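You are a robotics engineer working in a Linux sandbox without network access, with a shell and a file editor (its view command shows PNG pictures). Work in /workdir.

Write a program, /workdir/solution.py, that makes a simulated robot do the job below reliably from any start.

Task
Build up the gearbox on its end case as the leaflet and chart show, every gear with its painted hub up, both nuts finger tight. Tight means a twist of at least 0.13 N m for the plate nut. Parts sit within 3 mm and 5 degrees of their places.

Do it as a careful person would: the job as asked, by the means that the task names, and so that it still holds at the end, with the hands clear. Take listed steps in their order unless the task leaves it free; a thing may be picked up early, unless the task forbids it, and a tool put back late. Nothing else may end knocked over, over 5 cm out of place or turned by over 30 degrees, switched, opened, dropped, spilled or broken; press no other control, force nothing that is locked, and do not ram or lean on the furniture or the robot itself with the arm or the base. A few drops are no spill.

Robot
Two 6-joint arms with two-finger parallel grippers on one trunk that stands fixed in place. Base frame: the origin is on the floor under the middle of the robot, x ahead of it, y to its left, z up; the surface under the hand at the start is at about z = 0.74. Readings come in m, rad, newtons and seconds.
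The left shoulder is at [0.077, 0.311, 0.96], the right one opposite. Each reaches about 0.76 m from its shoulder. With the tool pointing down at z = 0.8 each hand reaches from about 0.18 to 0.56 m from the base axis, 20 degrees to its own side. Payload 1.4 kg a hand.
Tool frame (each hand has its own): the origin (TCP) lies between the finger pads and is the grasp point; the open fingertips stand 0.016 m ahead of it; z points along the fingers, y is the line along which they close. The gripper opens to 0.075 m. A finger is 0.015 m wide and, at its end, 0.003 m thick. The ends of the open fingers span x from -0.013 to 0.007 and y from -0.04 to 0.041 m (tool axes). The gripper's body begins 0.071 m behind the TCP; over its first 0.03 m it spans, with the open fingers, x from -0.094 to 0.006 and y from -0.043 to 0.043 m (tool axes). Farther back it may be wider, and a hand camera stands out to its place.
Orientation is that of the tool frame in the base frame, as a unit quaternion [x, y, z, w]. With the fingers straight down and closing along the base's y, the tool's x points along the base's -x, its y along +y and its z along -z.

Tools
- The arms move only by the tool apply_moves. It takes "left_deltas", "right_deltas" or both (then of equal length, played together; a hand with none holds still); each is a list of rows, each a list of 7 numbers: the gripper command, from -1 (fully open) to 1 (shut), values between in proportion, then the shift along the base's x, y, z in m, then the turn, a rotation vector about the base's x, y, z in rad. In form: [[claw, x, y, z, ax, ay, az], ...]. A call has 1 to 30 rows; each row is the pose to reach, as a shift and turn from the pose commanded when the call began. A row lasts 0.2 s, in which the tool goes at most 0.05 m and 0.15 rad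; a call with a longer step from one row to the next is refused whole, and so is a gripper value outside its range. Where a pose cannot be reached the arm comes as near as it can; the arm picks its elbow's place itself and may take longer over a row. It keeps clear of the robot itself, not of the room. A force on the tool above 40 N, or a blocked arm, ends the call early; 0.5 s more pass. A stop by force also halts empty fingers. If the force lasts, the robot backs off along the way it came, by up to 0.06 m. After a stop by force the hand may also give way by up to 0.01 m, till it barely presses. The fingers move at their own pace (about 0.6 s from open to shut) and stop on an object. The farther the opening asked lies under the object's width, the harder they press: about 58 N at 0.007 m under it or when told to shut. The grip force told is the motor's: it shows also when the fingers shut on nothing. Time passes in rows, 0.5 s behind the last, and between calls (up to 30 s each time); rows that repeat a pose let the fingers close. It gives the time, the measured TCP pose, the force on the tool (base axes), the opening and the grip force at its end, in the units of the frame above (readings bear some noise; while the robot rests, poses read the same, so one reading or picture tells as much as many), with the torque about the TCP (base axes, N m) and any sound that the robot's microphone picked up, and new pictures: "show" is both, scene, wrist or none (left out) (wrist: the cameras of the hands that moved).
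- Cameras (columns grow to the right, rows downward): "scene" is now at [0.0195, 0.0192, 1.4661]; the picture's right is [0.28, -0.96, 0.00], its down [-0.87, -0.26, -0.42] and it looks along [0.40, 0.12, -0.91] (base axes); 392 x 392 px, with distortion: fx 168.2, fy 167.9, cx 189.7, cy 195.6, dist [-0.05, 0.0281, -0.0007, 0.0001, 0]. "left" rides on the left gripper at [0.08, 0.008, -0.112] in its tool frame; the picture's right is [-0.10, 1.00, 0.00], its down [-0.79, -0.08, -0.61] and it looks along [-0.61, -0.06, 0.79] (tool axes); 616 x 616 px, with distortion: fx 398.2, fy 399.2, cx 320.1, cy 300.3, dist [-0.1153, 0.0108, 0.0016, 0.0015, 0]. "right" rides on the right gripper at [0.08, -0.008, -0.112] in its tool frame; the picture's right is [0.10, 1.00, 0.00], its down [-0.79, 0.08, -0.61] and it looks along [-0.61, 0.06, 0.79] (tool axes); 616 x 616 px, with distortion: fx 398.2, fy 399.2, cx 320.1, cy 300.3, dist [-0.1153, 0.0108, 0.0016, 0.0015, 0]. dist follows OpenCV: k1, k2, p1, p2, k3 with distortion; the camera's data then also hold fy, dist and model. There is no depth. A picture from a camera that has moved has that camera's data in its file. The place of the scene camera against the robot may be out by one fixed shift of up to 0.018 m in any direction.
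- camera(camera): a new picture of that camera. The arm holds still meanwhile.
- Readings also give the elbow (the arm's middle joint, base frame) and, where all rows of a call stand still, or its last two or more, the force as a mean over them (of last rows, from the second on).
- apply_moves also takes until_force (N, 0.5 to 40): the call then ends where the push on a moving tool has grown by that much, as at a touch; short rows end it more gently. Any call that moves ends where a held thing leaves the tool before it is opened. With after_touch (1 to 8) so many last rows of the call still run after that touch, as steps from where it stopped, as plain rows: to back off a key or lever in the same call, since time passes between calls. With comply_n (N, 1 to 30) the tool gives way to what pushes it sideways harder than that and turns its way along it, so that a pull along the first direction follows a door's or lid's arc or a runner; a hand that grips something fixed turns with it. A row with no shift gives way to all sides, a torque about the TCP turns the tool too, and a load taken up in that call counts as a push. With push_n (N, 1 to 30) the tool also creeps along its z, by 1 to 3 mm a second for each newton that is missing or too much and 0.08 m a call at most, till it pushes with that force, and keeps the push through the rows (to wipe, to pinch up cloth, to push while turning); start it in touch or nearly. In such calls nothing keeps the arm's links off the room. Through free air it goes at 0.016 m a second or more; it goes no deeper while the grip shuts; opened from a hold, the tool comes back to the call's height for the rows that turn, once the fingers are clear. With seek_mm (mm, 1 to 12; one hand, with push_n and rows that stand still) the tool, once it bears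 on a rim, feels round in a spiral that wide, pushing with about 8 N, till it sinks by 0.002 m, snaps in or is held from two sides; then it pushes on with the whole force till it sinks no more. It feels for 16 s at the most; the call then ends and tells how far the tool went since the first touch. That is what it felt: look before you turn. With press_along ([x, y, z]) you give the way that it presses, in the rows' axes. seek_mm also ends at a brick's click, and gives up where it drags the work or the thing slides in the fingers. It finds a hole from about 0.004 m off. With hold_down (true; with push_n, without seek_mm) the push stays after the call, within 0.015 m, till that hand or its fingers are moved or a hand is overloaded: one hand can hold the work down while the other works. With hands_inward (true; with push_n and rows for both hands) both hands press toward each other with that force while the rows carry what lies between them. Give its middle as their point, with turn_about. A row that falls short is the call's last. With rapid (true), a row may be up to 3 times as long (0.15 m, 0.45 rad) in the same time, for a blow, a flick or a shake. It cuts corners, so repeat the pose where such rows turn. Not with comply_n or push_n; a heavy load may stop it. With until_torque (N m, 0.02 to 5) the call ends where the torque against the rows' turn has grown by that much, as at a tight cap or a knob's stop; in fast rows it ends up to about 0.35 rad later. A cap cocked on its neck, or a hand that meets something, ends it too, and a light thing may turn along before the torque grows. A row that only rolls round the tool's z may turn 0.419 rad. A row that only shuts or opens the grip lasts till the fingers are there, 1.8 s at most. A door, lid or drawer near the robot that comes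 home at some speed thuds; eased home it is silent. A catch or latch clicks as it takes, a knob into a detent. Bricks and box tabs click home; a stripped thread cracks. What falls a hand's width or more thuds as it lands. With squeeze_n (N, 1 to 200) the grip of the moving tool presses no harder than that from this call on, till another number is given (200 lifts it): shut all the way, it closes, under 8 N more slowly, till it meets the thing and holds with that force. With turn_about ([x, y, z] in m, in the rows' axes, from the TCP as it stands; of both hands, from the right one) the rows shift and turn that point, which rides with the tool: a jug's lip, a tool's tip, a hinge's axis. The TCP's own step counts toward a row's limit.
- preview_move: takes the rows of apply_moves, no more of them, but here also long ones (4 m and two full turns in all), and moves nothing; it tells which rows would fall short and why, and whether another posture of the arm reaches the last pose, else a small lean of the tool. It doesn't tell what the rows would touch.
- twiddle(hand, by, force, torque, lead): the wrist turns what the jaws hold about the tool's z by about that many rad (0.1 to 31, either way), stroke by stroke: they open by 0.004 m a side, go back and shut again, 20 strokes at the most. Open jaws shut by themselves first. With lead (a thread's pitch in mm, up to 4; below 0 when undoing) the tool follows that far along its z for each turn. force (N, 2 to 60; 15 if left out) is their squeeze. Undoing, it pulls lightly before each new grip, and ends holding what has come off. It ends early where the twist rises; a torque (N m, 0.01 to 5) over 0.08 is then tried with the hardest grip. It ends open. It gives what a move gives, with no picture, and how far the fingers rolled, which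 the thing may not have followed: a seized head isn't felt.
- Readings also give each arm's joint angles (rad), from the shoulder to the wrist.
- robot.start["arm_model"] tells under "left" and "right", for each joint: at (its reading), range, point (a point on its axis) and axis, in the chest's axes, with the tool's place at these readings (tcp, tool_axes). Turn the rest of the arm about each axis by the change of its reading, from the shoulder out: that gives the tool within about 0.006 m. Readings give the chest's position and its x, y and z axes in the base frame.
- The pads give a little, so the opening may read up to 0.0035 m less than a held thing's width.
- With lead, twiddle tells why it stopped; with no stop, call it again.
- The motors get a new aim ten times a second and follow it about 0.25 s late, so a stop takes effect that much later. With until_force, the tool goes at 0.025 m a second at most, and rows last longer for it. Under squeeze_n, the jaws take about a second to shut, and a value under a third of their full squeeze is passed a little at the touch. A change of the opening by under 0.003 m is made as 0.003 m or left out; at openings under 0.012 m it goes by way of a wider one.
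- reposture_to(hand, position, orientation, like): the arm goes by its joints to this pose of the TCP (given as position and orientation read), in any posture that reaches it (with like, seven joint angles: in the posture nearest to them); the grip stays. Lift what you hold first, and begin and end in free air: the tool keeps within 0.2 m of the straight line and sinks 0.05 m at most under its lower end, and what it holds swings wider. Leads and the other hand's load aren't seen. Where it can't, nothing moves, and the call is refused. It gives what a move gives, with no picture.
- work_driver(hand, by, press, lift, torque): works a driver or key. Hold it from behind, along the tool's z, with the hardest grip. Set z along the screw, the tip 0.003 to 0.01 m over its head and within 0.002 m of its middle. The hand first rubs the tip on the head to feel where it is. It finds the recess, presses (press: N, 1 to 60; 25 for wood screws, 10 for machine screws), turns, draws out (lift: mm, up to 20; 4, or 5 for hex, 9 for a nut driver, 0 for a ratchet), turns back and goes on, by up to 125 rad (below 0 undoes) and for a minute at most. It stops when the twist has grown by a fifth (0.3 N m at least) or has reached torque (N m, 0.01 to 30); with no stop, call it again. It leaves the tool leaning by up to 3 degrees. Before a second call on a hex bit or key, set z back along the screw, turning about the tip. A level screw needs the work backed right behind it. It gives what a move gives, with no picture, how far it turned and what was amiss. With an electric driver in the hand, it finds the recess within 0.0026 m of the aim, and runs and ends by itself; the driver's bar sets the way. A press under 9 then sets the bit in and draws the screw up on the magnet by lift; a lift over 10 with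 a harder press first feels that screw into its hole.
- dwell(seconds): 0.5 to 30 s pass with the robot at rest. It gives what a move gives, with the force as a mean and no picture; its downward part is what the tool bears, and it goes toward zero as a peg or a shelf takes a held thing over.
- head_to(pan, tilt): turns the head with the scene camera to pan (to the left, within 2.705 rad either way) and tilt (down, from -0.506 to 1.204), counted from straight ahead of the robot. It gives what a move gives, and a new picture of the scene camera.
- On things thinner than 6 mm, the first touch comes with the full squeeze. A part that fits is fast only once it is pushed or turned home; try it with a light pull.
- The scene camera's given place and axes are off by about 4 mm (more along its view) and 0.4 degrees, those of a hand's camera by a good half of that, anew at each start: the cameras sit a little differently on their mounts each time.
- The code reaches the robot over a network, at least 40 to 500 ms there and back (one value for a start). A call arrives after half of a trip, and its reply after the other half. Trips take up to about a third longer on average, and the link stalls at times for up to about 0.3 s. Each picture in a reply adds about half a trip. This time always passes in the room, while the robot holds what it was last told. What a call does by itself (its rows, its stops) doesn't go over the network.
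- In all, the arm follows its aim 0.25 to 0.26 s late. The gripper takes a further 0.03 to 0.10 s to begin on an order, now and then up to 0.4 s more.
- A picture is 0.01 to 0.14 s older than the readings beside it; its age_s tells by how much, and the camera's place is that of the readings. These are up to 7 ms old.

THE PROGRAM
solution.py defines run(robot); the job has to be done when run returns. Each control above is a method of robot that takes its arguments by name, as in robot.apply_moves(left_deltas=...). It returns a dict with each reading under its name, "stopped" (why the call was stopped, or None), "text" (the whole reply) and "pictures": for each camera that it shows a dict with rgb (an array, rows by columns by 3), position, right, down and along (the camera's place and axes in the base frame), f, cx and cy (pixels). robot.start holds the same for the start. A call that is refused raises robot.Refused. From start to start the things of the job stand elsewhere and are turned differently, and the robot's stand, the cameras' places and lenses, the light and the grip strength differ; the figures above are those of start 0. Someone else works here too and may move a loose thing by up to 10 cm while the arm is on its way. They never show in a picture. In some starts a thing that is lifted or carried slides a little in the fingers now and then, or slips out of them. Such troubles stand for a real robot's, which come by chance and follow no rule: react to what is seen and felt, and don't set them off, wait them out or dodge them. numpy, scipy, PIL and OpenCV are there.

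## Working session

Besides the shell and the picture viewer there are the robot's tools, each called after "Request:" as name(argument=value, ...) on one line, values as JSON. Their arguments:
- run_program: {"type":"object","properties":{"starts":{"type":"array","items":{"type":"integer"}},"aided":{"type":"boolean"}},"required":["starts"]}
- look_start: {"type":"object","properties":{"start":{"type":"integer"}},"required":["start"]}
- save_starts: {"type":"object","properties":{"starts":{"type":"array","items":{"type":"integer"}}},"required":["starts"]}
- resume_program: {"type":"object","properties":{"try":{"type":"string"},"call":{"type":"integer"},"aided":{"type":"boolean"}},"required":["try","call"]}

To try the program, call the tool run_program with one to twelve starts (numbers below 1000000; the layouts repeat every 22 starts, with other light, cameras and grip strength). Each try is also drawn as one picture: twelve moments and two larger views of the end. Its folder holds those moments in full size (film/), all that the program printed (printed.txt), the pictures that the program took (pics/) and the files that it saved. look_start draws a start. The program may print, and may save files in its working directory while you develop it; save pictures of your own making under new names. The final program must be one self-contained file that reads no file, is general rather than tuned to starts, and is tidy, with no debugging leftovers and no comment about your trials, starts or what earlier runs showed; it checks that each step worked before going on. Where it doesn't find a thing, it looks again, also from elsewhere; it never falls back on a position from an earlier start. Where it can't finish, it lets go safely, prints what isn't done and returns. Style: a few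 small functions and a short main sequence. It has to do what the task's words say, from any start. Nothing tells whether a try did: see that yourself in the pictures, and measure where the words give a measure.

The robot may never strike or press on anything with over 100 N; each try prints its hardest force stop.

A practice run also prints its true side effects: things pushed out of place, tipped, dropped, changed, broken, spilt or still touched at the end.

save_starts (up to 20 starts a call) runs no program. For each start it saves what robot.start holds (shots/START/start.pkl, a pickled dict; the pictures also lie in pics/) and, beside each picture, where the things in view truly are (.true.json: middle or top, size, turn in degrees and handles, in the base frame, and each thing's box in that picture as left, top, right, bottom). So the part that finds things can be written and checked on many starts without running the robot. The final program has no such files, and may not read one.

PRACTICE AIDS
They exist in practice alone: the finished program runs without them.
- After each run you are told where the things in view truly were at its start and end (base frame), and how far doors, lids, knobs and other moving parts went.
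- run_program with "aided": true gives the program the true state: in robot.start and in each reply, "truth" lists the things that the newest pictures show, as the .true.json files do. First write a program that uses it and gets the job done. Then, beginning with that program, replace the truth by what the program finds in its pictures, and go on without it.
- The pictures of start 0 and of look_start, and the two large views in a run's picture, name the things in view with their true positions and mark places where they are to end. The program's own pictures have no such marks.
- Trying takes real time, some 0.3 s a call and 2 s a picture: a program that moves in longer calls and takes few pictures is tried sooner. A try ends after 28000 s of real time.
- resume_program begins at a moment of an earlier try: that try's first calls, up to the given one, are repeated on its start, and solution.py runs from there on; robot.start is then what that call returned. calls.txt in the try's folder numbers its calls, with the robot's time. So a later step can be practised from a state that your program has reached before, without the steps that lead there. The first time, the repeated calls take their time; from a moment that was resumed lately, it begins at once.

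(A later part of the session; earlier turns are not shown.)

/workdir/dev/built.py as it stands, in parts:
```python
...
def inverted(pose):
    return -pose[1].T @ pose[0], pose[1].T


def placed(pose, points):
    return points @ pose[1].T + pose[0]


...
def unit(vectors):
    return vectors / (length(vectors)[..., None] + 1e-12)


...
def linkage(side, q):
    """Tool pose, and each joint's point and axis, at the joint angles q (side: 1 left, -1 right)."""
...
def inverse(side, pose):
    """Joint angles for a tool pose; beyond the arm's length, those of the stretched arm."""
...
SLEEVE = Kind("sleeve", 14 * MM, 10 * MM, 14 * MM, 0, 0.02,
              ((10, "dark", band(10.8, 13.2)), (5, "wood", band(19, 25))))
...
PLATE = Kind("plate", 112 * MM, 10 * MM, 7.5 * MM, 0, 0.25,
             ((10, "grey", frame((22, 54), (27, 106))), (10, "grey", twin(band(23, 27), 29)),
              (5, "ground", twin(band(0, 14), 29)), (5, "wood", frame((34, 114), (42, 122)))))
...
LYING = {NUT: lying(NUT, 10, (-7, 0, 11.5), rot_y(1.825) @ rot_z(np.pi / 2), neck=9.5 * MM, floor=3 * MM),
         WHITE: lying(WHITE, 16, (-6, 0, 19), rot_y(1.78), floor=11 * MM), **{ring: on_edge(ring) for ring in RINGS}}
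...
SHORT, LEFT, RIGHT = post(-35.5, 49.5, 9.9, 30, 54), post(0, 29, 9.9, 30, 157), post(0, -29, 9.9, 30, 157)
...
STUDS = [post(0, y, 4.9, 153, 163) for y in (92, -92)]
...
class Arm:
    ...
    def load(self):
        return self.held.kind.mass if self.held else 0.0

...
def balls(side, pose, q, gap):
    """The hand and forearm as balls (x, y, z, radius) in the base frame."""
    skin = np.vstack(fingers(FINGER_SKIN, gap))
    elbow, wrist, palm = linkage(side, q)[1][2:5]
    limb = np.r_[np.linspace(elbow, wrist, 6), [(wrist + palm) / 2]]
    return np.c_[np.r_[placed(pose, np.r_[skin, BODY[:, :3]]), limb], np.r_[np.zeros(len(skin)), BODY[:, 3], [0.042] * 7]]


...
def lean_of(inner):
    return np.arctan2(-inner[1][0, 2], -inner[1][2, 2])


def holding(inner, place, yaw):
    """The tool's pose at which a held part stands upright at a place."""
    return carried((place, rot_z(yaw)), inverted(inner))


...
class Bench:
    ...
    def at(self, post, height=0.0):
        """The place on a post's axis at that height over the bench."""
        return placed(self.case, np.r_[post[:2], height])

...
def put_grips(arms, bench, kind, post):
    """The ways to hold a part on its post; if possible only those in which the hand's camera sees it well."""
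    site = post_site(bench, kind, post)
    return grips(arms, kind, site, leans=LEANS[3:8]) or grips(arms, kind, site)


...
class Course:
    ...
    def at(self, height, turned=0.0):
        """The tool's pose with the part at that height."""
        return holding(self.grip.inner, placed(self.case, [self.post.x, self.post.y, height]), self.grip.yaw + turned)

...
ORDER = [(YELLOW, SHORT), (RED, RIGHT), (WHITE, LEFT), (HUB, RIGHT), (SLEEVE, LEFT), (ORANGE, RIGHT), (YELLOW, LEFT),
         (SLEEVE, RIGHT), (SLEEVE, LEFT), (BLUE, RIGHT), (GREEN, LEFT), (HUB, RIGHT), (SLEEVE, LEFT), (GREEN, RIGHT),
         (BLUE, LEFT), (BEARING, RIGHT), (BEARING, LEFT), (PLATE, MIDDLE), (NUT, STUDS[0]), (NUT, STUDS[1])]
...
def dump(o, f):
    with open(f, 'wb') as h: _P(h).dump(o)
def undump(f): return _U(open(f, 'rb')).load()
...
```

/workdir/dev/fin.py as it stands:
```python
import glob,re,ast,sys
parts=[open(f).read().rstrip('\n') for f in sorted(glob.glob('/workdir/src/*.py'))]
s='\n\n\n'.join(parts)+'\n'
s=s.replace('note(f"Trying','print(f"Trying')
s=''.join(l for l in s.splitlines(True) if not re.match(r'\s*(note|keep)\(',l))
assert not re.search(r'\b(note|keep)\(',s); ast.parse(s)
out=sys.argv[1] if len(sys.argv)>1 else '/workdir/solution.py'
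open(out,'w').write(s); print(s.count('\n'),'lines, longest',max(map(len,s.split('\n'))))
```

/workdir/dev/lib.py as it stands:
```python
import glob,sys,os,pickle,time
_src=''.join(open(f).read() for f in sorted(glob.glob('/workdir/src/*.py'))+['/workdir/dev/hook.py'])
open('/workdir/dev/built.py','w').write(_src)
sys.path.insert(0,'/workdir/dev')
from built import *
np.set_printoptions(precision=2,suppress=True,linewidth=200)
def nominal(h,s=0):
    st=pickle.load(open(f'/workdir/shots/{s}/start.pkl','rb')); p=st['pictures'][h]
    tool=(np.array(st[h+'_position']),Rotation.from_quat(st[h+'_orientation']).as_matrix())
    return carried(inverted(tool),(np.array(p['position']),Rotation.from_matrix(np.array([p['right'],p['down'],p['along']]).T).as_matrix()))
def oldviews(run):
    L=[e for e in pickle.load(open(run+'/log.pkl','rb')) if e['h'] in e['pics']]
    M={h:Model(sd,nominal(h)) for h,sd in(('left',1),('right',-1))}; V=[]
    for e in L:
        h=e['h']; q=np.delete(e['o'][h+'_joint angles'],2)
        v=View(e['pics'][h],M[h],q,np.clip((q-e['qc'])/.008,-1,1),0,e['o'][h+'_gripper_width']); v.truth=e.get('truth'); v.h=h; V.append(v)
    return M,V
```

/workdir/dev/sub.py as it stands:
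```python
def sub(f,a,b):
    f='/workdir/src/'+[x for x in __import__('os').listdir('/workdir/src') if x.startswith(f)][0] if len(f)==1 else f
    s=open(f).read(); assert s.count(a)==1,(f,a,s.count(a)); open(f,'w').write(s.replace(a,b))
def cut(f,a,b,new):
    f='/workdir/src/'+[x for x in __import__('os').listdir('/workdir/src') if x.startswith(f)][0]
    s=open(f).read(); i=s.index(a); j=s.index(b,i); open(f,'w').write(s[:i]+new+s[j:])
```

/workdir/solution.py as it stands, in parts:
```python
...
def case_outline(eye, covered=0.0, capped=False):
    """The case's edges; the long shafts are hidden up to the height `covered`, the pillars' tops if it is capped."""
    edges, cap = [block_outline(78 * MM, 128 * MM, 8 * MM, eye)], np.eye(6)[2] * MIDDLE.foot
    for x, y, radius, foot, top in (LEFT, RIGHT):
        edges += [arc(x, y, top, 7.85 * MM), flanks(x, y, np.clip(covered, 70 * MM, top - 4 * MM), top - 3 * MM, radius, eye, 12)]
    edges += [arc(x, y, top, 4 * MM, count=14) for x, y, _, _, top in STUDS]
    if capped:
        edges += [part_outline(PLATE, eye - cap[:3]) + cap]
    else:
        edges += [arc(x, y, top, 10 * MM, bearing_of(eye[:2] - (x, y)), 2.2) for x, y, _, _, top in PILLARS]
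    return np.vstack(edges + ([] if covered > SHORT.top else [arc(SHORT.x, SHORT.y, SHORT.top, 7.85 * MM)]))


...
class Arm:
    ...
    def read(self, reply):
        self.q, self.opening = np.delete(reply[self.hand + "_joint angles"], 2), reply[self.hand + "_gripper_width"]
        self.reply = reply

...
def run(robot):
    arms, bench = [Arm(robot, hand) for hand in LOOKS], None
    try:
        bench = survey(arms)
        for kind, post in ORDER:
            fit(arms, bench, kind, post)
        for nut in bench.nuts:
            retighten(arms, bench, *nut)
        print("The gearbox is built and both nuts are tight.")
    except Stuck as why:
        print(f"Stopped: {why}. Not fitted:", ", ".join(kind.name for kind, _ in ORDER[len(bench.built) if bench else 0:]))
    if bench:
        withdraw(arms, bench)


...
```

View /workdir/runs/071_start9/film.png

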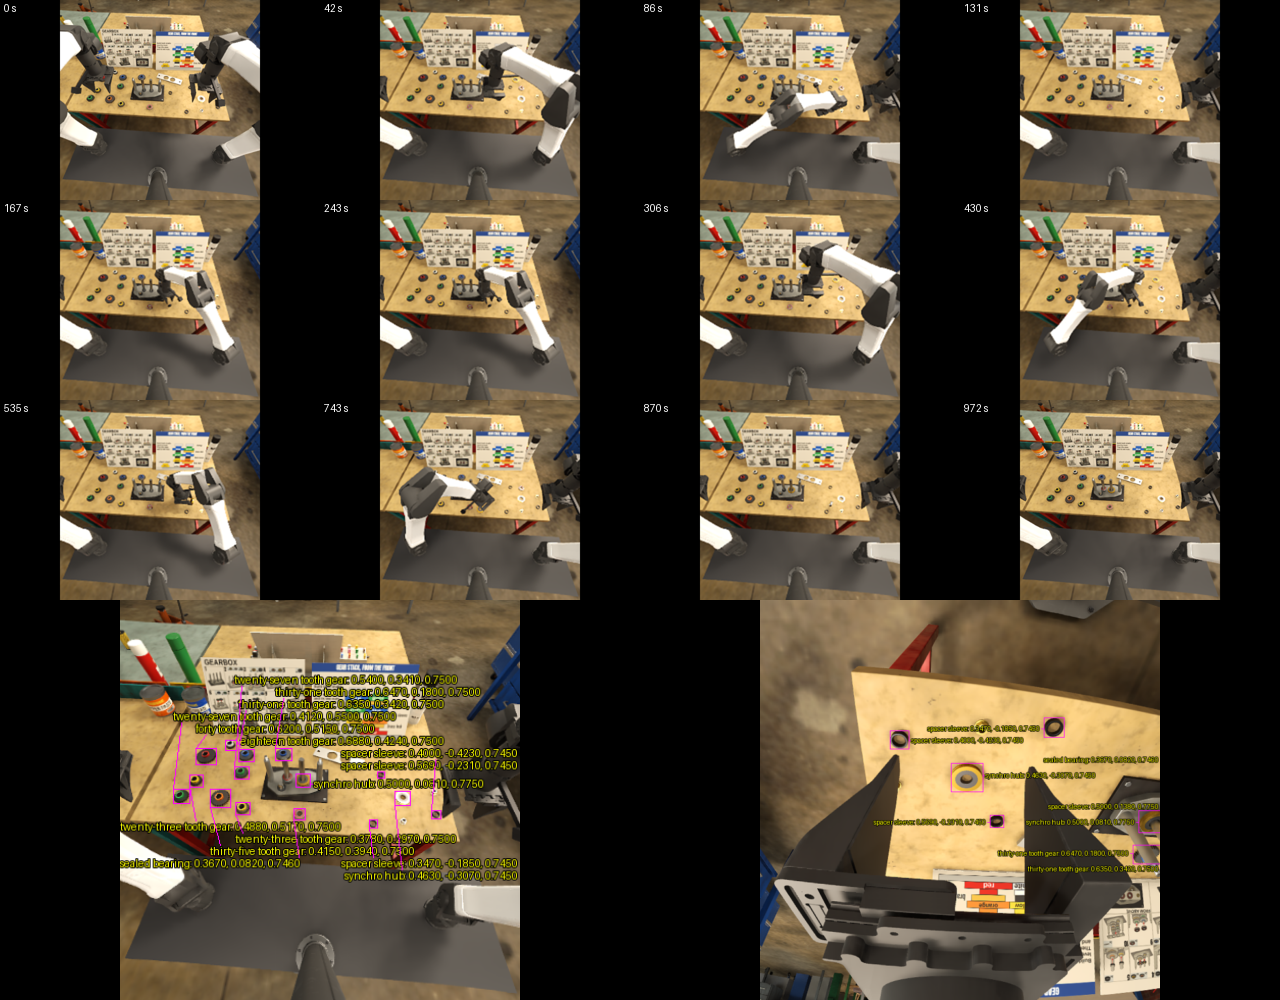

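```bash
cd /workdir/dev && ls ../runs/053_start68/*state* | tail -4; python - <<'E'
from lib import *
def frame(side,q):
    tool,P,A=linkage(side,q); z=unit(P[4]-P[3]); y=A[3]; return P[4],np.c_[np.cross(y,z),y,z]
for f,ai,kind,lean,yaw,pos,off in (('071_start9/k031',1,LYING[SLEEVE],-10,37.6,(.377,-.069,.739),(.005,-.001,.018)),(sorted(glob.glob('../runs/053_start68/*state*'))[-2][8:-10],0,PLATE,-10,-84,(.3746,.1387,.74),(.003,-.001,.007))):
    arms,bench=undump(f'../runs/{f}_state.pkl'); arm=arms[ai]
    for hold in (in_hand,makeshift)[:1+(kind is PLATE)]:
        T=holding(hold(kind,np.radians(lean)),np.array(pos)+off,np.radians(yaw))
        q=inverse(arm.side,T); F=frame(arm.side,q)
        print(f,'palm',F[0]*1e3,'q',q)
        for p in (LEFT,RIGHT,*STUDS): print('   ',placed(inverted(F),bench.at(p,p.top))*1e3,placed(inverted(T),bench.at(p,p.top))*1e3)
E
```

```text
../runs/053_start68/k273_state.pkl
../runs/053_start68/k289_state.pkl
../runs/053_start68/k312_state.pkl
../runs/053_start68/k485_state.pkl
071_start9/k031 palm [442.72 -23.24 935.59] q [ 0.63  1.04  1.11  1.16  1.58 -0.03]
    [-136.37   96.86   15.15] [-183.19   92.85 -151.65]
    [-102.29   50.31   21.16] [-147.74   47.37 -145.4 ]
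    [-172.34  147.42    2.72] [-220.65  142.25 -164.35]
    [-64.23  -0.24  21.77] [-108.2    -2.04 -144.52]
053_start68/k312 palm [385.61  61.48 919.59] q [ 0.63  0.8   1.65  0.81  1.7  -0.83]
    [-76.03  75.57  13.74] [ -41.71  105.5  -142.96]
    [-108.89   27.93    9.85] [ -98.35   97.99 -152.94]
    [-39.63 127.31  12.01] [  20.85  113.65 -138.02]
    [-143.87  -23.81   -0.34] [-158.83   89.83 -169.7 ]
053_start68/k312 palm [301.38 129.69 919.59] q [ 0.61  0.46  2.29  0.26  1.69 -2.43]
    [-178.8    67.07   46.51] [ 131.45   70.34 -112.42]
    [-210.76   18.85   50.75] [ 124.05  127.85 -113.73]
    [-144.88  119.44   35.96] [ 140.52    7.87 -116.91]
    [-246.26  -33.52   49.41] [ 117.06  190.32 -121.05]
```

View /workdir/runs/071_start9/film/04_167s.png

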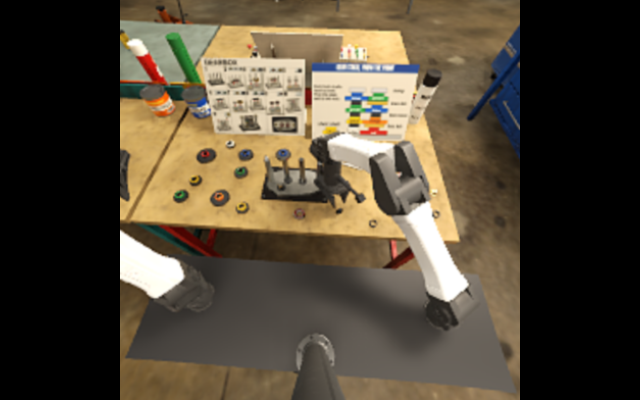

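```bash
cd /workdir/dev && cat > t83.py <<'E'
from lib import *
out={}
for s in (120,121,123,124):
    for f in sorted(glob.glob(f'../runs/068_start{s}/k*_state.pkl')):
        arms,bench=undump(f); n=len(bench.built)
        if n<20 and (n<4 or n>14 or n==9):
            out[s,n]=[(g.arm.hand,round(np.degrees(lean_of(g.inner))),round(np.degrees(g.yaw)),round(g.fall*1e3)) for g in put_grips(arms,bench,*ORDER[n])]
pickle.dump(out,open(sys.argv[1],'wb'))
E
time python t83.py /tmp/p0.pkl; python - <<'E'
from sub import *
sub('f','''    elbow, wrist, palm = linkage(side, q)[1][2:5]
    limb = np.r_[np.linspace(elbow, wrist, 6), [(wrist + palm) / 2]]
''','''    _, (_, _, elbow, wrist, palm, _), axes = linkage(side, q)
    limb = np.r_[np.linspace(elbow, wrist, 6), [(wrist + palm) / 2, palm + 0.06 * side * axes[4]]]
''')
sub('f','[0.042] * 7','[0.042] * len(limb)')
sub('f','"""The hand and forearm as balls','"""The hand, the forearm and the wrist\'s motor as balls')
E
python t83.py /tmp/p1.pkl; python - <<'E'
import pickle
a,b=(pickle.load(open(f'/tmp/p{k}.pkl','rb')) for k in (0,1))
print(len(a))
for k in a:
    if a[k]!=b[k]: print(k,a[k],b[k])
E
```

```text
35
real	0m24.924s
user	0m23.955s
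sys	0m0.478s
```

```bash
cd /workdir && diff -r src_070 src | grep -c '^[<>]' && grep -n "def balls" -A7 src/f_plan.py | head -12 && grep -n "look_again\|free_places" src/*.py dev/e6.py | cut -c1-170 && python dev/fin.py /tmp/fin.py
```

```text
95
23:def balls(side, pose, q, gap):
24-    """The hand, the forearm and the wrist's motor as balls (x, y, z, radius) in the base frame."""
25-    skin = np.vstack(fingers(FINGER_SKIN, gap))
26-    _, (_, _, elbow, wrist, palm, _), axes = linkage(side, q)
27-    limb = np.r_[np.linspace(elbow, wrist, 6), [(wrist + palm) / 2, palm + 0.06 * side * axes[4]]]
28-    return np.c_[np.r_[placed(pose, np.r_[skin, BODY[:, :3]]), limb], np.r_[np.zeros(len(skin)), BODY[:, 3], [0.042] * len(limb)]]
29-
30-
src/g_bench.py:141:    def free_places(self, kind):
src/h_work.py:233:    for pose, scant in sorted(bench.free_places(kind), key=lambda place: length(place[0][0] - handy) + 0.2 * place[1]):
src/h_work.py:262:def look_again(arms, bench, near, doubt):
src/i_build.py:268:            look_again(arms, bench, np.r_[arm.tool()[0][:2], BENCH], 0.15 * max(mishaps - 1, 0))
1962 lines, longest 138
```

```bash
cd /workdir && grep -h -B14 "cannot be brought to its place in this hold" runs/068_start1{20,24,25,29,33}/log.txt | grep -E "^#( +>| +held| +down| Trying)" | cut -c1-150; grep -B8 -A3 "no free way" runs/068_start128/log.txt | cut -c1-150; grep -B3 -A2 "out of reach" runs/068_start128/log.txt | cut -c1-420 | head -8
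```

```text
#    down [ 2.2  1.2  1.   1.1 -5.1 -0.5] width 55.0 [-2.4, -1.1, 2.4]
#    held 0.77 [  -1.5   -0.1   -0.1    7.6 -200.8   -4.3]
# Trying again: the brass hub cannot be brought to its place in this hold
#    down [ 0.7  0.8  0.9  1.9 -2.2 -3. ] width 54.2 [-5.8, -1.5, 2.4]
#    held 0.97 [   1.3    0.1   -0.2    0.5 -105.2   -0.3]
# Trying again: the brass hub cannot be brought to its place in this hold
#    down [ 0.8 -0.3 -1.8  6.5  1.6 -2.7] width 40.8 [-3.9, -0.2, 1.8]
#    held 0.73 [   2.8   -0.2    0.5    9.7 -132.6   -5.7]
# Trying again: the bearing cannot be brought to its place in this hold
#    down [-0.7  0.1 -0.9 -0.6  5.3  0.5] width 54.6 [-3.8, -1.3, 2.1]
#    held 0.97 [   1.5   -0.1   -0.3    0.6 -204.3   -0.3]
# Trying again: the brass hub cannot be brought to its place in this hold
#    down [-0.7  1.4 -2.1  4.6  6.2  1.2] width 15.9 [-4.0, -1.7, 1.0]
# Trying again: the nut cannot be brought to its place in this hold
#    down [-0.1  0.8  0.3  4.6  1.1  1.2] width 54.8 [-4.0, -2.1, 0.8]
#    held 0.96 [  -0.2    0.    -0.5   -8.3 -173.4    4.8]
# Trying again: the brass hub cannot be brought to its place in this hold
#    down [ 0.7  0.5  0.3  4.3  3.1 -4.1] width 54.9 [-4.2, -0.1, 0.9]
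#    held 0.79 [   0.9   -0.1   -0.3    1.5 -149.    -0.7]
# Trying again: the brass hub cannot be brought to its place in this hold
#    down [ 0.1  0.2  0.4  3.5  0.1 -0.1] width 26.8 [-3.4, -0.5, 2.4]
#    held 0.71 [  -0.3    0.     0.5   -0.4 -217.5    0.2]
# Trying again: the sleeve cannot be brought to its place in this hold
#    down [-0.1 -0.  -0.1  1.9 -2.7 -3.7] width 54.6 [-2.9, 1.1, 3.0]
#    held 0.86 [   0.7   -0.1    0.     8.9 -105.    -5.4]
# Trying again: the brass hub cannot be brought to its place in this hold
203 553.2 apply_moves {'left_deltas': 10, 'show': 'none'} None []
#    low [ -1.9   1.2  40.3 -34.3 -15.9   2.8] [-8.0, 6.3, 22.3]
204 554.4 apply_moves {'left_deltas': 3, 'show': 'none'} None []
205 556.5 apply_moves {'left_deltas': 3, 'show': 'wrist'} None []
#    seat 0.76 [-0.1  1.2  0.2 -0.  -0.   0. ]
206 557.7 apply_moves {'left_deltas': 2, 'show': 'none'} None []
#   > sleeve left False cost 4.2 [46.  -7.5] [683.5  42. ]
#   room -6
# Trying again: the left arm has no free way
#   room 20
207 562.4 apply_moves {'left_deltas': 9, 'show': 'wrist'} None []
#    loc 353 [ 0.7  0.4 -0.7  2.   0.3  2.3]
#   room 20
208 564.9 apply_moves {'left_deltas': 8, 'show': 'wrist'} None []
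#    loc 286 [ 0.1 -0.2  0.5 -0.9 -1.9  0.2]
#    found sleeve 0.57 [683.3  42.7 740. ]
#   > sleeve left False cost 4.4 [46.  -7.4] [683.3  42.7]
#   room -6
# Trying again: the left arm has no free way
#   room 20
209 570.0 apply_moves {'left_deltas': 10, 'show': 'wrist'} None []
#    loc 320 [-0.3 -0.6 -0.7 -0.7  2.9 -2.4]
506 1292.6 apply_moves {'left_deltas': 2, 'show': 'none'} None []
#     step 17.2 0.45 2.7
#    tight width 17.2 [0.03, 0.07, 0.45] [ -0.1  -0.7 -19.8]
507 1294.1 apply_moves {'left_deltas': 3, 'show': 'none'} None ["left hand out of reach, approached as far as the arm can: row 1 (row 1: the arm can't take that pose from this posture; short by 0.0 m and 0.052 rad)"]
508 1295.7 apply_moves {'left_deltas': 5, 'show': 'none'} None []
#   > nut right False cost 0.1 [ 20.  -12.5] [ 371.1 -369.2]
--
680 1710.3 apply_moves {'left_deltas': 2, 'show': 'none'} None []
```

```bash
cd /workdir && rm -rf src_072 && cp -r src src_072 && python dev/fin.py && sed -n 17,60p solution.py && cat src/c_view.py && python - <<'E'
import ast,re
s=open('/workdir/solution.py').read(); t=ast.parse(s)
names=[n.name for n in ast.walk(t) if isinstance(n,(ast.FunctionDef,ast.ClassDef))]+[x.id for n in t.body if isinstance(n,ast.Assign) for g in n.targets for x in ast.walk(g) if isinstance(x,ast.Name)]+[a.asname or a.name for n in t.body if isinstance(n,(ast.Import,ast.ImportFrom)) for a in n.names]
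print('unused',[n for n in names if len(re.findall(r'\b'+n+r'\b',s))<2])
import symtable,builtins
def walk(tb):
    for x in tb.get_symbols():
        if x.is_global() and x.is_referenced() and x.get_name() not in names and not hasattr(builtins,x.get_name()): print('undefined?',tb.get_name(),x.get_name())
    for c in tb.get_children(): walk(c)
walk(symtable.symtable(s,'s','exec'))
for f in ast.walk(t):
    if isinstance(f,ast.FunctionDef):
        st={x.id for x in ast.walk(f) if isinstance(x,ast.Name) and isinstance(x.ctx,ast.Store)}|{a.arg for a in f.args.args}; ld={x.id for x in ast.walk(f) if isinstance(x,ast.Name) and isinstance(x.ctx,ast.Load)}
        if st-ld-{'_','self'}: print('unused local',f.name,st-ld-{'_','self'})
print(sorted(((f.end_lineno-f.lineno+1,f.name) for f in ast.walk(t) if isinstance(f,ast.FunctionDef)),reverse=True)[:6])
E
```

```text
1962 lines, longest 138


class Trouble(Exception):
    """A step went wrong, and may be tried anew."""


class Stuck(Exception):
    """The job cannot go on."""


# ---------------------------------------------------------------- geometry

def rot_x(a):
    c, s = np.cos(a), np.sin(a)
    return np.array([[1, 0, 0], [0, c, -s], [0, s, c]])


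def rot_y(a):
    c, s = np.cos(a), np.sin(a)
    return np.array([[c, 0, s], [0, 1, 0], [-s, 0, c]])


def rot_z(a):
    c, s = np.cos(a), np.sin(a)
    return np.array([[c, -s, 0], [s, c, 0], [0, 0, 1]])


def turn(vector):
    return cv2.Rodrigues(np.array(vector, float))[0]


def turn_between(R, R0):
    return Rotation.from_matrix(R @ R0.T).as_rotvec()


def shifted(pose, by):
    return pose[0] + by[:3], turn(by[3:]) @ pose[1]


def raised(pose, by):
    return pose[0] + UP * by, pose[1]


def difference(pose, pose0):
# ---------------------------------------------------------------- pictures

FINGER = np.array([[7, 0, 16], [7, 3, 16], [-4, 0, 16], [-4, 3, 16], [7, 0, -50], [7, 24, -50],
                   [-45, 0, -18], [-70, 0, -28], [-94, 0, -45], [-94, 22, -50]]) * MM
FINGERTIP = np.array([[5.1, 0.5, 15.7], [5.1, 2.8, 15.7], [-4.4, 0.3, 15.7], [6.6, 10, -15], [-30, 2, -5]]) * MM
FULL_OPENING, PALM_ROW = 0.075, 415
BENCH_TINT = np.array([1.0, 0.84, 0.53], np.float32)


def fingers(points, opening):
    """Points of one finger (across, outward, along) on both fingers, in the tool's frame."""
    return [(points + [0, opening / 2, 0]) * [1, way, 1] for way in (-1, 1)]


class View:
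    """A hand camera's picture with the camera's pose."""

    def __init__(self, picture, model, q, play, load, opening):
        self.rgb, self.model, self.state = picture["rgb"], model, (q, play, load)
        self.focal, self.centre = np.array([picture["f"], picture["fy"]]), np.array([picture["cx"], picture["cy"]])
        self.lens, self.extra = np.array(picture["dist"], float), model.leftover(q)
        self.update()
        self.clear = np.ones(self.rgb.shape[:2], np.uint8)
        for finger in fingers(FINGER, opening + (6 * MM if load else 0)):
            self.hide(placed(self.tool(), finger))
        self.clear[PALM_ROW:] = 0
        self.clear = cv2.erode(self.clear, np.ones((7, 7)), borderValue=0)
        self.white = self.find_white()

    def find_white(self):
        """How bright each channel is, judged by the bench top; red and green may be burnt out on most of it."""
        pixels = spread(np.arange(0, self.rgb.shape[1], 4), np.arange(0, PALM_ROW, 4))
        x, y, _ = self.on_bench(self.rays(pixels)).T
        rgb = self.rgb[pixels[:, 1], pixels[:, 0]][(abs(x - 0.5) < 0.25) & (abs(y - 0.17) < 0.52)] + 1.0
        red, green, blue = rgb.T
        wood = rgb[(abs(green / red - 0.88) < 0.15) & (abs(blue / green - 0.64) < 0.12) & (red > 110)]
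        if len(wood) < 120:
            return np.full(3, 215.0)
        dimmest = wood[wood[:, 0] <= max(250, np.percentile(wood[:, 0], 3))]
        return np.median(dimmest / dimmest[:, 2:], 0) * np.median(wood[:, 2]) / BENCH_TINT

    def update(self):
        self.pose, self.slopes = self.model.camera(*self.state, self.extra)

    def tool(self):
        return carried(self.pose, inverted(self.model.mount))

    def project(self, points):
        inner = (points - self.pose[0]) @ self.pose[1]
        x, y = np.clip(inner[:, :2] / np.maximum(inner[:, 2:], 1e-4), -1.3, 1.3).T
        (k1, k2, p1, p2), r2 = self.lens[:4], x * x + y * y
        scale = 1 + r2 * (k1 + k2 * r2) + 2 * p1 * y + 2 * p2 * x
        return np.c_[x * scale + p2 * r2, y * scale + p1 * r2] * self.focal + self.centre

    def rays(self, pixels):
        """Lines of sight in the camera's frame."""
        flat = ((pixels - self.centre) / self.focal).reshape(-1, 1, 2)
        flat = cv2.undistortPointsIter(flat, np.eye(3), self.lens, None, None, (3, 30, 1e-8))
        return np.c_[flat[:, 0], np.ones(len(flat))]

    def on_bench(self, rays):
        way = rays @ self.pose[1].T
        return self.pose[0] + way * (self.pose[0][2] - BENCH) / np.maximum(-way[:, 2:], 1e-3)

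    def sample(self, image, pixels):
        pixels = pixels.astype(np.float32)
        return cv2.remap(image, pixels[..., 0], pixels[..., 1], cv2.INTER_LINEAR)

    def hide(self, points):
        """Marks what lies behind a convex thing as not seen."""
        if ((points - self.pose[0]) @ self.pose[1][:, 2] > 0.02).all():
            cv2.fillConvexPoly(self.clear, cv2.convexHull(self.project(points).astype(np.int32)), 0)

    def sees(self, points):
        return self.sample(self.clear, self.project(points)[None])[0] > 0

    def colours(self):
        """The picture in even light; what is burnt out but not white is taken to be the bench top."""
        colours = cv2.transform(np.float32(self.rgb), np.diag(1 / self.white))
        burnt = (self.rgb[..., 0] > 250) & (self.rgb[..., 2] < 220)
        wood = colours[burnt, 2:] * BENCH_TINT / BENCH_TINT[2]
        colours[burnt] = np.maximum(colours[burnt], wood * (self.rgb[burnt] > 250))
        return colours

    def contrasts(self, paint):
        """The picture in which to look for edges: those of paint show best without light and shade."""
        colours = cv2.transform(np.float32(self.rgb), np.diag(1 / self.white))
        return colours - colours.mean(2, keepdims=True) if paint else np.sqrt(colours)

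    def footprint(self):
        """Corners of the box round the part of the bench that is seen well."""
        eye, last = self.pose[0], self.rgb.shape[1] - 1
        reach = self.on_bench(self.rays(spread(np.linspace(0, last, 9), np.linspace(0, PALM_ROW, 5))))[:, :2] - eye[:2]
        reach *= np.minimum(1, 2.1 * (eye[2] - BENCH) / length(reach))[:, None]
        return eye[:2] + reach.min(0), eye[:2] + reach.max(0)

    def from_above(self, corner, shape, cell, height=0.0):
        """The pixel under each cell of a level grid (rows along x, columns along y), worked out for every fourth."""
        x, y = (corner[k] + cell * np.arange(-2.5, shape[k] + 6, 4) for k in (0, 1))
        pixels = self.project(spread(x, y, [BENCH + height])).reshape(len(x), len(y), 2).astype(np.float32)
        return cv2.resize(pixels, None, fx=4, fy=4)[4:4 + shape[0], 4:4 + shape[1]]


def fingertip_shift(views):
    """How far the open fingertips lie from where the camera's given place puts them, in the tool's axes."""
    view, half = views[0], 16
    dark = -np.percentile([v.rgb.mean(2) for v in views], 70, axis=0).astype(np.float32)
    tips, found = [], []
    for finger in fingers(FINGERTIP, FULL_OPENING):
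        outline = view.project(placed(view.tool(), finger))
        drawn = np.zeros(np.array(dark.shape) * 4, np.float32)
        cv2.fillConvexPoly(drawn, cv2.convexHull(np.rint(outline * 4 + 1.5).astype(np.int32)), 1)
        drawn = cv2.GaussianBlur(cv2.resize(drawn, dark.shape[::-1], interpolation=cv2.INTER_AREA), (0, 0), 1.0)
        x, y = outline[0].astype(int)
        scores = cv2.matchTemplate(dark[y - 2 * half:y + 2 * half, x - 2 * half:x + 2 * half],
                                   drawn[y - half:y + half, x - half:x + half], cv2.TM_CCOEFF_NORMED)
        tips.append(finger[0])
        found.append(outline[0] + peak(scores)[0][::-1] - half)
    seen, slopes = jacobian(lambda d: view.project(placed(view.tool(), tips + d)).ravel(), np.zeros(3))
    return np.linalg.lstsq(slopes, np.ravel(found) - seen, rcond=None)[0]


def woodiness(colours):
    """From 0 to 1: how much a colour is like the bench top's, in light or shade."""
    r, g, b = cv2.split(np.log(colours / BENCH_TINT + 0.02))
    return np.exp(-sum(np.square(off * off) for off in ((r - g) / 0.16, (g - b - 0.02) / 0.22, (g + 0.1) / 0.55)))


# ---------------------------------------------------------------- the map of the bench top's grain

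class Grain:
    """The fine pattern of the bench top as one view shows it, on a level grid."""

    def __init__(self, view, cell):
        low, high = view.footprint()
        self.view, self.cell, self.first = view, cell, np.floor(low / cell).astype(int)
        pixels = view.from_above(self.first * cell, ((high - low) / cell).astype(int) + 2, cell)
        colours = view.sample(cv2.GaussianBlur(view.colours(), (0, 0), 0.7), pixels)
        bare = ((woodiness(colours) > 0.3) & (view.sample(view.clear, pixels) > 0)).astype(np.uint8)
        bare = cv2.morphologyEx(bare, cv2.MORPH_CLOSE, disc(2 * MM / cell))
        self.bare = cv2.erode(bare, disc(8 * MM / cell), borderValue=0)
        grey = np.log((colours[..., 1] + colours[..., 2]) / 2 + 0.02) * self.bare
        fine, coarse = (cv2.GaussianBlur(grey, (0, 0), s) / (cv2.GaussianBlur(np.float32(self.bare), (0, 0), s) + 1e-4)
                        for s in (1.0, 6.0))
        pattern = (fine - coarse) * self.bare
        self.image = pattern / (0.02 + cv2.GaussianBlur(pattern * pattern, (0, 0), 4.0) / 0.02)

    def window(self, image, first, size):
        """A square of the grid, with zeros where it lies outside this view's part."""
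        row, column = first - self.first
        shift = np.float32([[1, 0, -column], [0, 1, -row]])
        return cv2.warpAffine(image, shift, (size, size), flags=cv2.INTER_NEAREST)

    def rays(self, cells):
        return placed(inverted(self.view.pose), np.c_[cells * self.cell, np.full(len(cells), BENCH)])

    def match(self, other, within, size=40):
        """The places that both views show, as a list of none or one link."""
        reach, pairs = int(within / self.cell) + 1, []
        low = np.maximum(self.first, other.first - reach)
        high = np.minimum(self.first + self.bare.shape, other.first + other.bare.shape + reach) - size
        for first in spread(*(np.arange(a, b, size * 2 // 3) for a, b in zip(low, high))):
            if self.window(self.bare, first, size).mean() < 0.5 or other.window(other.bare, first, size).mean() < 0.4:
                continue
            scores = cv2.matchTemplate(other.window(other.image, first - reach, size + 2 * reach),
                                       self.window(self.image, first, size), cv2.TM_CCORR_NORMED)
            at, score = peak(scores)
            if score > 0.45 and 0 < at.min() and at.max() < 2 * reach:
                pairs.append([first + (size - 1) / 2, first + (size - 1) / 2 + at - reach])
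        if len(pairs) < 6:
            return []
        here, there = np.array(pairs).transpose(1, 0, 2)
        good = cv2.estimateAffine2D(here.copy(), there.copy(), ransacReprojThreshold=1.0 + reach / 20)[1].ravel() > 0
        return [(self.view, self.rays(here[good]), other.view, other.rays(there[good]))] if good.sum() >= 6 else []


def disc(radius):
    return cv2.getStructuringElement(cv2.MORPH_ELLIPSE, (2 * int(round(radius)) + 1,) * 2)


def peak(scores):
    """Row and column of the highest score, between cells, and that score."""
    at = np.array(np.unravel_index(np.argmax(scores), scores.shape))
    top, fine = scores[tuple(at)], at.astype(float)
    for axis, step in enumerate(np.eye(2, dtype=int)):
        if 0 < at[axis] < scores.shape[axis] - 1:
            before, after = scores[tuple(at - step)], scores[tuple(at + step)]
            fine[axis] += (before - after) / (2 * (before - 2 * top + after) - 1e-9)
    return fine, top


def bench_spots(view, rays):
    """Where rays meet the bench, how that moves with the camera's shift and turn, and how far off it is."""
    spots = view.on_bench(rays)
    way = spots - view.pose[0]
    shift = np.eye(3)[:2] - way[:, :2, None] / way[:, 2, None, None] * UP
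    return spots[:, :2], np.concatenate([shift, np.cross(way[:, None], shift)], 2), length(way)


def adjust(views, links, rounds, slack):
    """Fits the views' poses and their arms' models so that linked landmarks meet; other views stay put."""
    models = list({id(v.model): v.model for v in views}.values())
    owns = {id(m): np.arange(30) + 30 * k for k, m in enumerate(models)}
    owns.update({id(v): np.arange(6) + 30 * len(models) + 6 * k for k, v in enumerate(views)})
    prior = block_diag(*[m.weight for m in models], *[np.diag(Model.SCATTER ** -2.0)] * len(views))
    x = np.concatenate([m.values for m in models] + [v.extra for v in views])
    mean = np.concatenate([m.mean for m in models] + [np.zeros(6)] * len(views))
    for k in range(rounds):
        H, g = prior.copy(), prior @ (x - mean)
        for a, rays_a, b, rays_b in links:
            (spots_a, slopes_a, far_a), (spots_b, slopes_b, far_b) = bench_spots(a, rays_a), bench_spots(b, rays_b)
            miss, sigma = spots_a - spots_b, np.hypot(far_a, far_b) / 500 + 0.3 * MM
            weight = 1 / np.hypot(sigma, length(miss) / max(1.0, slack * 0.5 ** k))
            D = np.concatenate([slopes_a, -slopes_b], 2)
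            # Misses count in proportion to the cameras' height, or the whole map would shrink.
            D[:, :, [2, 8]] -= miss[:, :, None] / (a.pose[0][2] + b.pose[0][2] - 2 * BENCH)
            D = (D * weight[:, None, None]).reshape(-1, 12)
            chain = np.zeros((12, len(x)))
            for view, rows in ((a, chain[:6]), (b, chain[6:])):
                if id(view) in owns:
                    rows[:, owns[id(view.model)]], rows[:, owns[id(view)]] = view.slopes, view.slopes[:, :6]
            H += chain.T @ (D.T @ D) @ chain
            g += chain.T @ (D.T @ (miss * weight[:, None]).ravel())
        x = x - np.linalg.solve(H, g)
        for model in models:
            model.values = x[owns[id(model)]]
        for view in views:
            view.extra = x[owns[id(view)]]
            view.update()
    doubt = np.linalg.inv(H)
    for model in models:
        model.mean, model.weight = model.values, np.linalg.inv(doubt[np.ix_(owns[id(model)], owns[id(model)])])
    for view in views:
        view.model.leftovers = np.vstack([np.r_[view.state[0], view.extra], view.model.leftovers])


def calibrate(views):
    """Learns both arms' true poses from views that overlap; gives the views' grain, to be the map."""
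    models = list({id(v.model): v.model for v in views}.values())
    for model in models:
        model.mount = model.mount[0] - fingertip_shift([v for v in views if v.model is model]), model.mount[1]
    for cell, within in ((2.0, 60), (1.6, 12), (1.2, 4)):
        for view in views:
            view.update()
        pairs = combinations([Grain(view, cell * MM) for view in views], 2)
        links = [link for a, b in pairs for link in a.match(b, within * MM)]
        for model in models:
            model.doubt()
        adjust(views, links, 10, within)
    return [Grain(view, cell * MM) for view in views]


def locate(view, grains):
    """Refines a new view's pose, and with it the arm's model, against the map."""
    grain, size = Grain(view, grains[0].cell), 400
    first = grain.first + np.array(grain.bare.shape) // 2 - size // 2
    own = grain.window(grain.bare, first, size)
    best = sorted(grains, key=lambda g: np.count_nonzero(g.window(g.bare, first, size) & own))[-5:]
    adjust([view], [link for other in best for link in grain.match(other, 6 * MM)], 6, 6)


unused []
undefined? top kind
undefined? top y
undefined? top z
undefined? top x
unused local case_outline {'foot'}
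[(35, 'adjust'), (32, 'part_outline'), (25, 'run_down'), (22, 'play'), (22, 'fit_edges'), (22, 'fit')]
```

```bash
cd /workdir/dev && python - <<'E'
from sub import *
sub('d','for x, y, radius, foot, top in (LEFT, RIGHT):','for x, y, radius, _, top in (LEFT, RIGHT):')
sub('i','''    except Stuck as why:
        print(f"Stopped: {why}. Not fitted:", ", ".join(kind.name for kind, _ in ORDER[len(bench.built) if bench else 0:]))
''','''    except Exception as why:
        left = [kind.name for kind, _ in ORDER[len(bench.built) if bench else 0:]]
        print(f"Stopped: {why}. Not done:", ", ".join(left + ["the last tightening of the nuts"]))
''')
E
cd .. && rm -rf src_072 && cp -r src src_072 && python dev/fin.py && tail -18 solution.py && cp solution.py /workdir/dev/final_072.txt
```

```text
1963 lines, longest 138
         (SLEEVE, RIGHT), (SLEEVE, LEFT), (BLUE, RIGHT), (GREEN, LEFT), (HUB, RIGHT), (SLEEVE, LEFT), (GREEN, RIGHT),
         (BLUE, LEFT), (BEARING, RIGHT), (BEARING, LEFT), (PLATE, MIDDLE), (NUT, STUDS[0]), (NUT, STUDS[1])]


def run(robot):
    arms, bench = [Arm(robot, hand) for hand in LOOKS], None
    try:
        bench = survey(arms)
        for kind, post in ORDER:
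            fit(arms, bench, kind, post)
        for nut in bench.nuts:
            retighten(arms, bench, *nut)
        print("The gearbox is built and both nuts are tight.")
    except Exception as why:
        left = [kind.name for kind, _ in ORDER[len(bench.built) if bench else 0:]]
        print(f"Stopped: {why}. Not done:", ", ".join(left + ["the last tightening of the nuts"]))
    if bench:
        withdraw(arms, bench)
```

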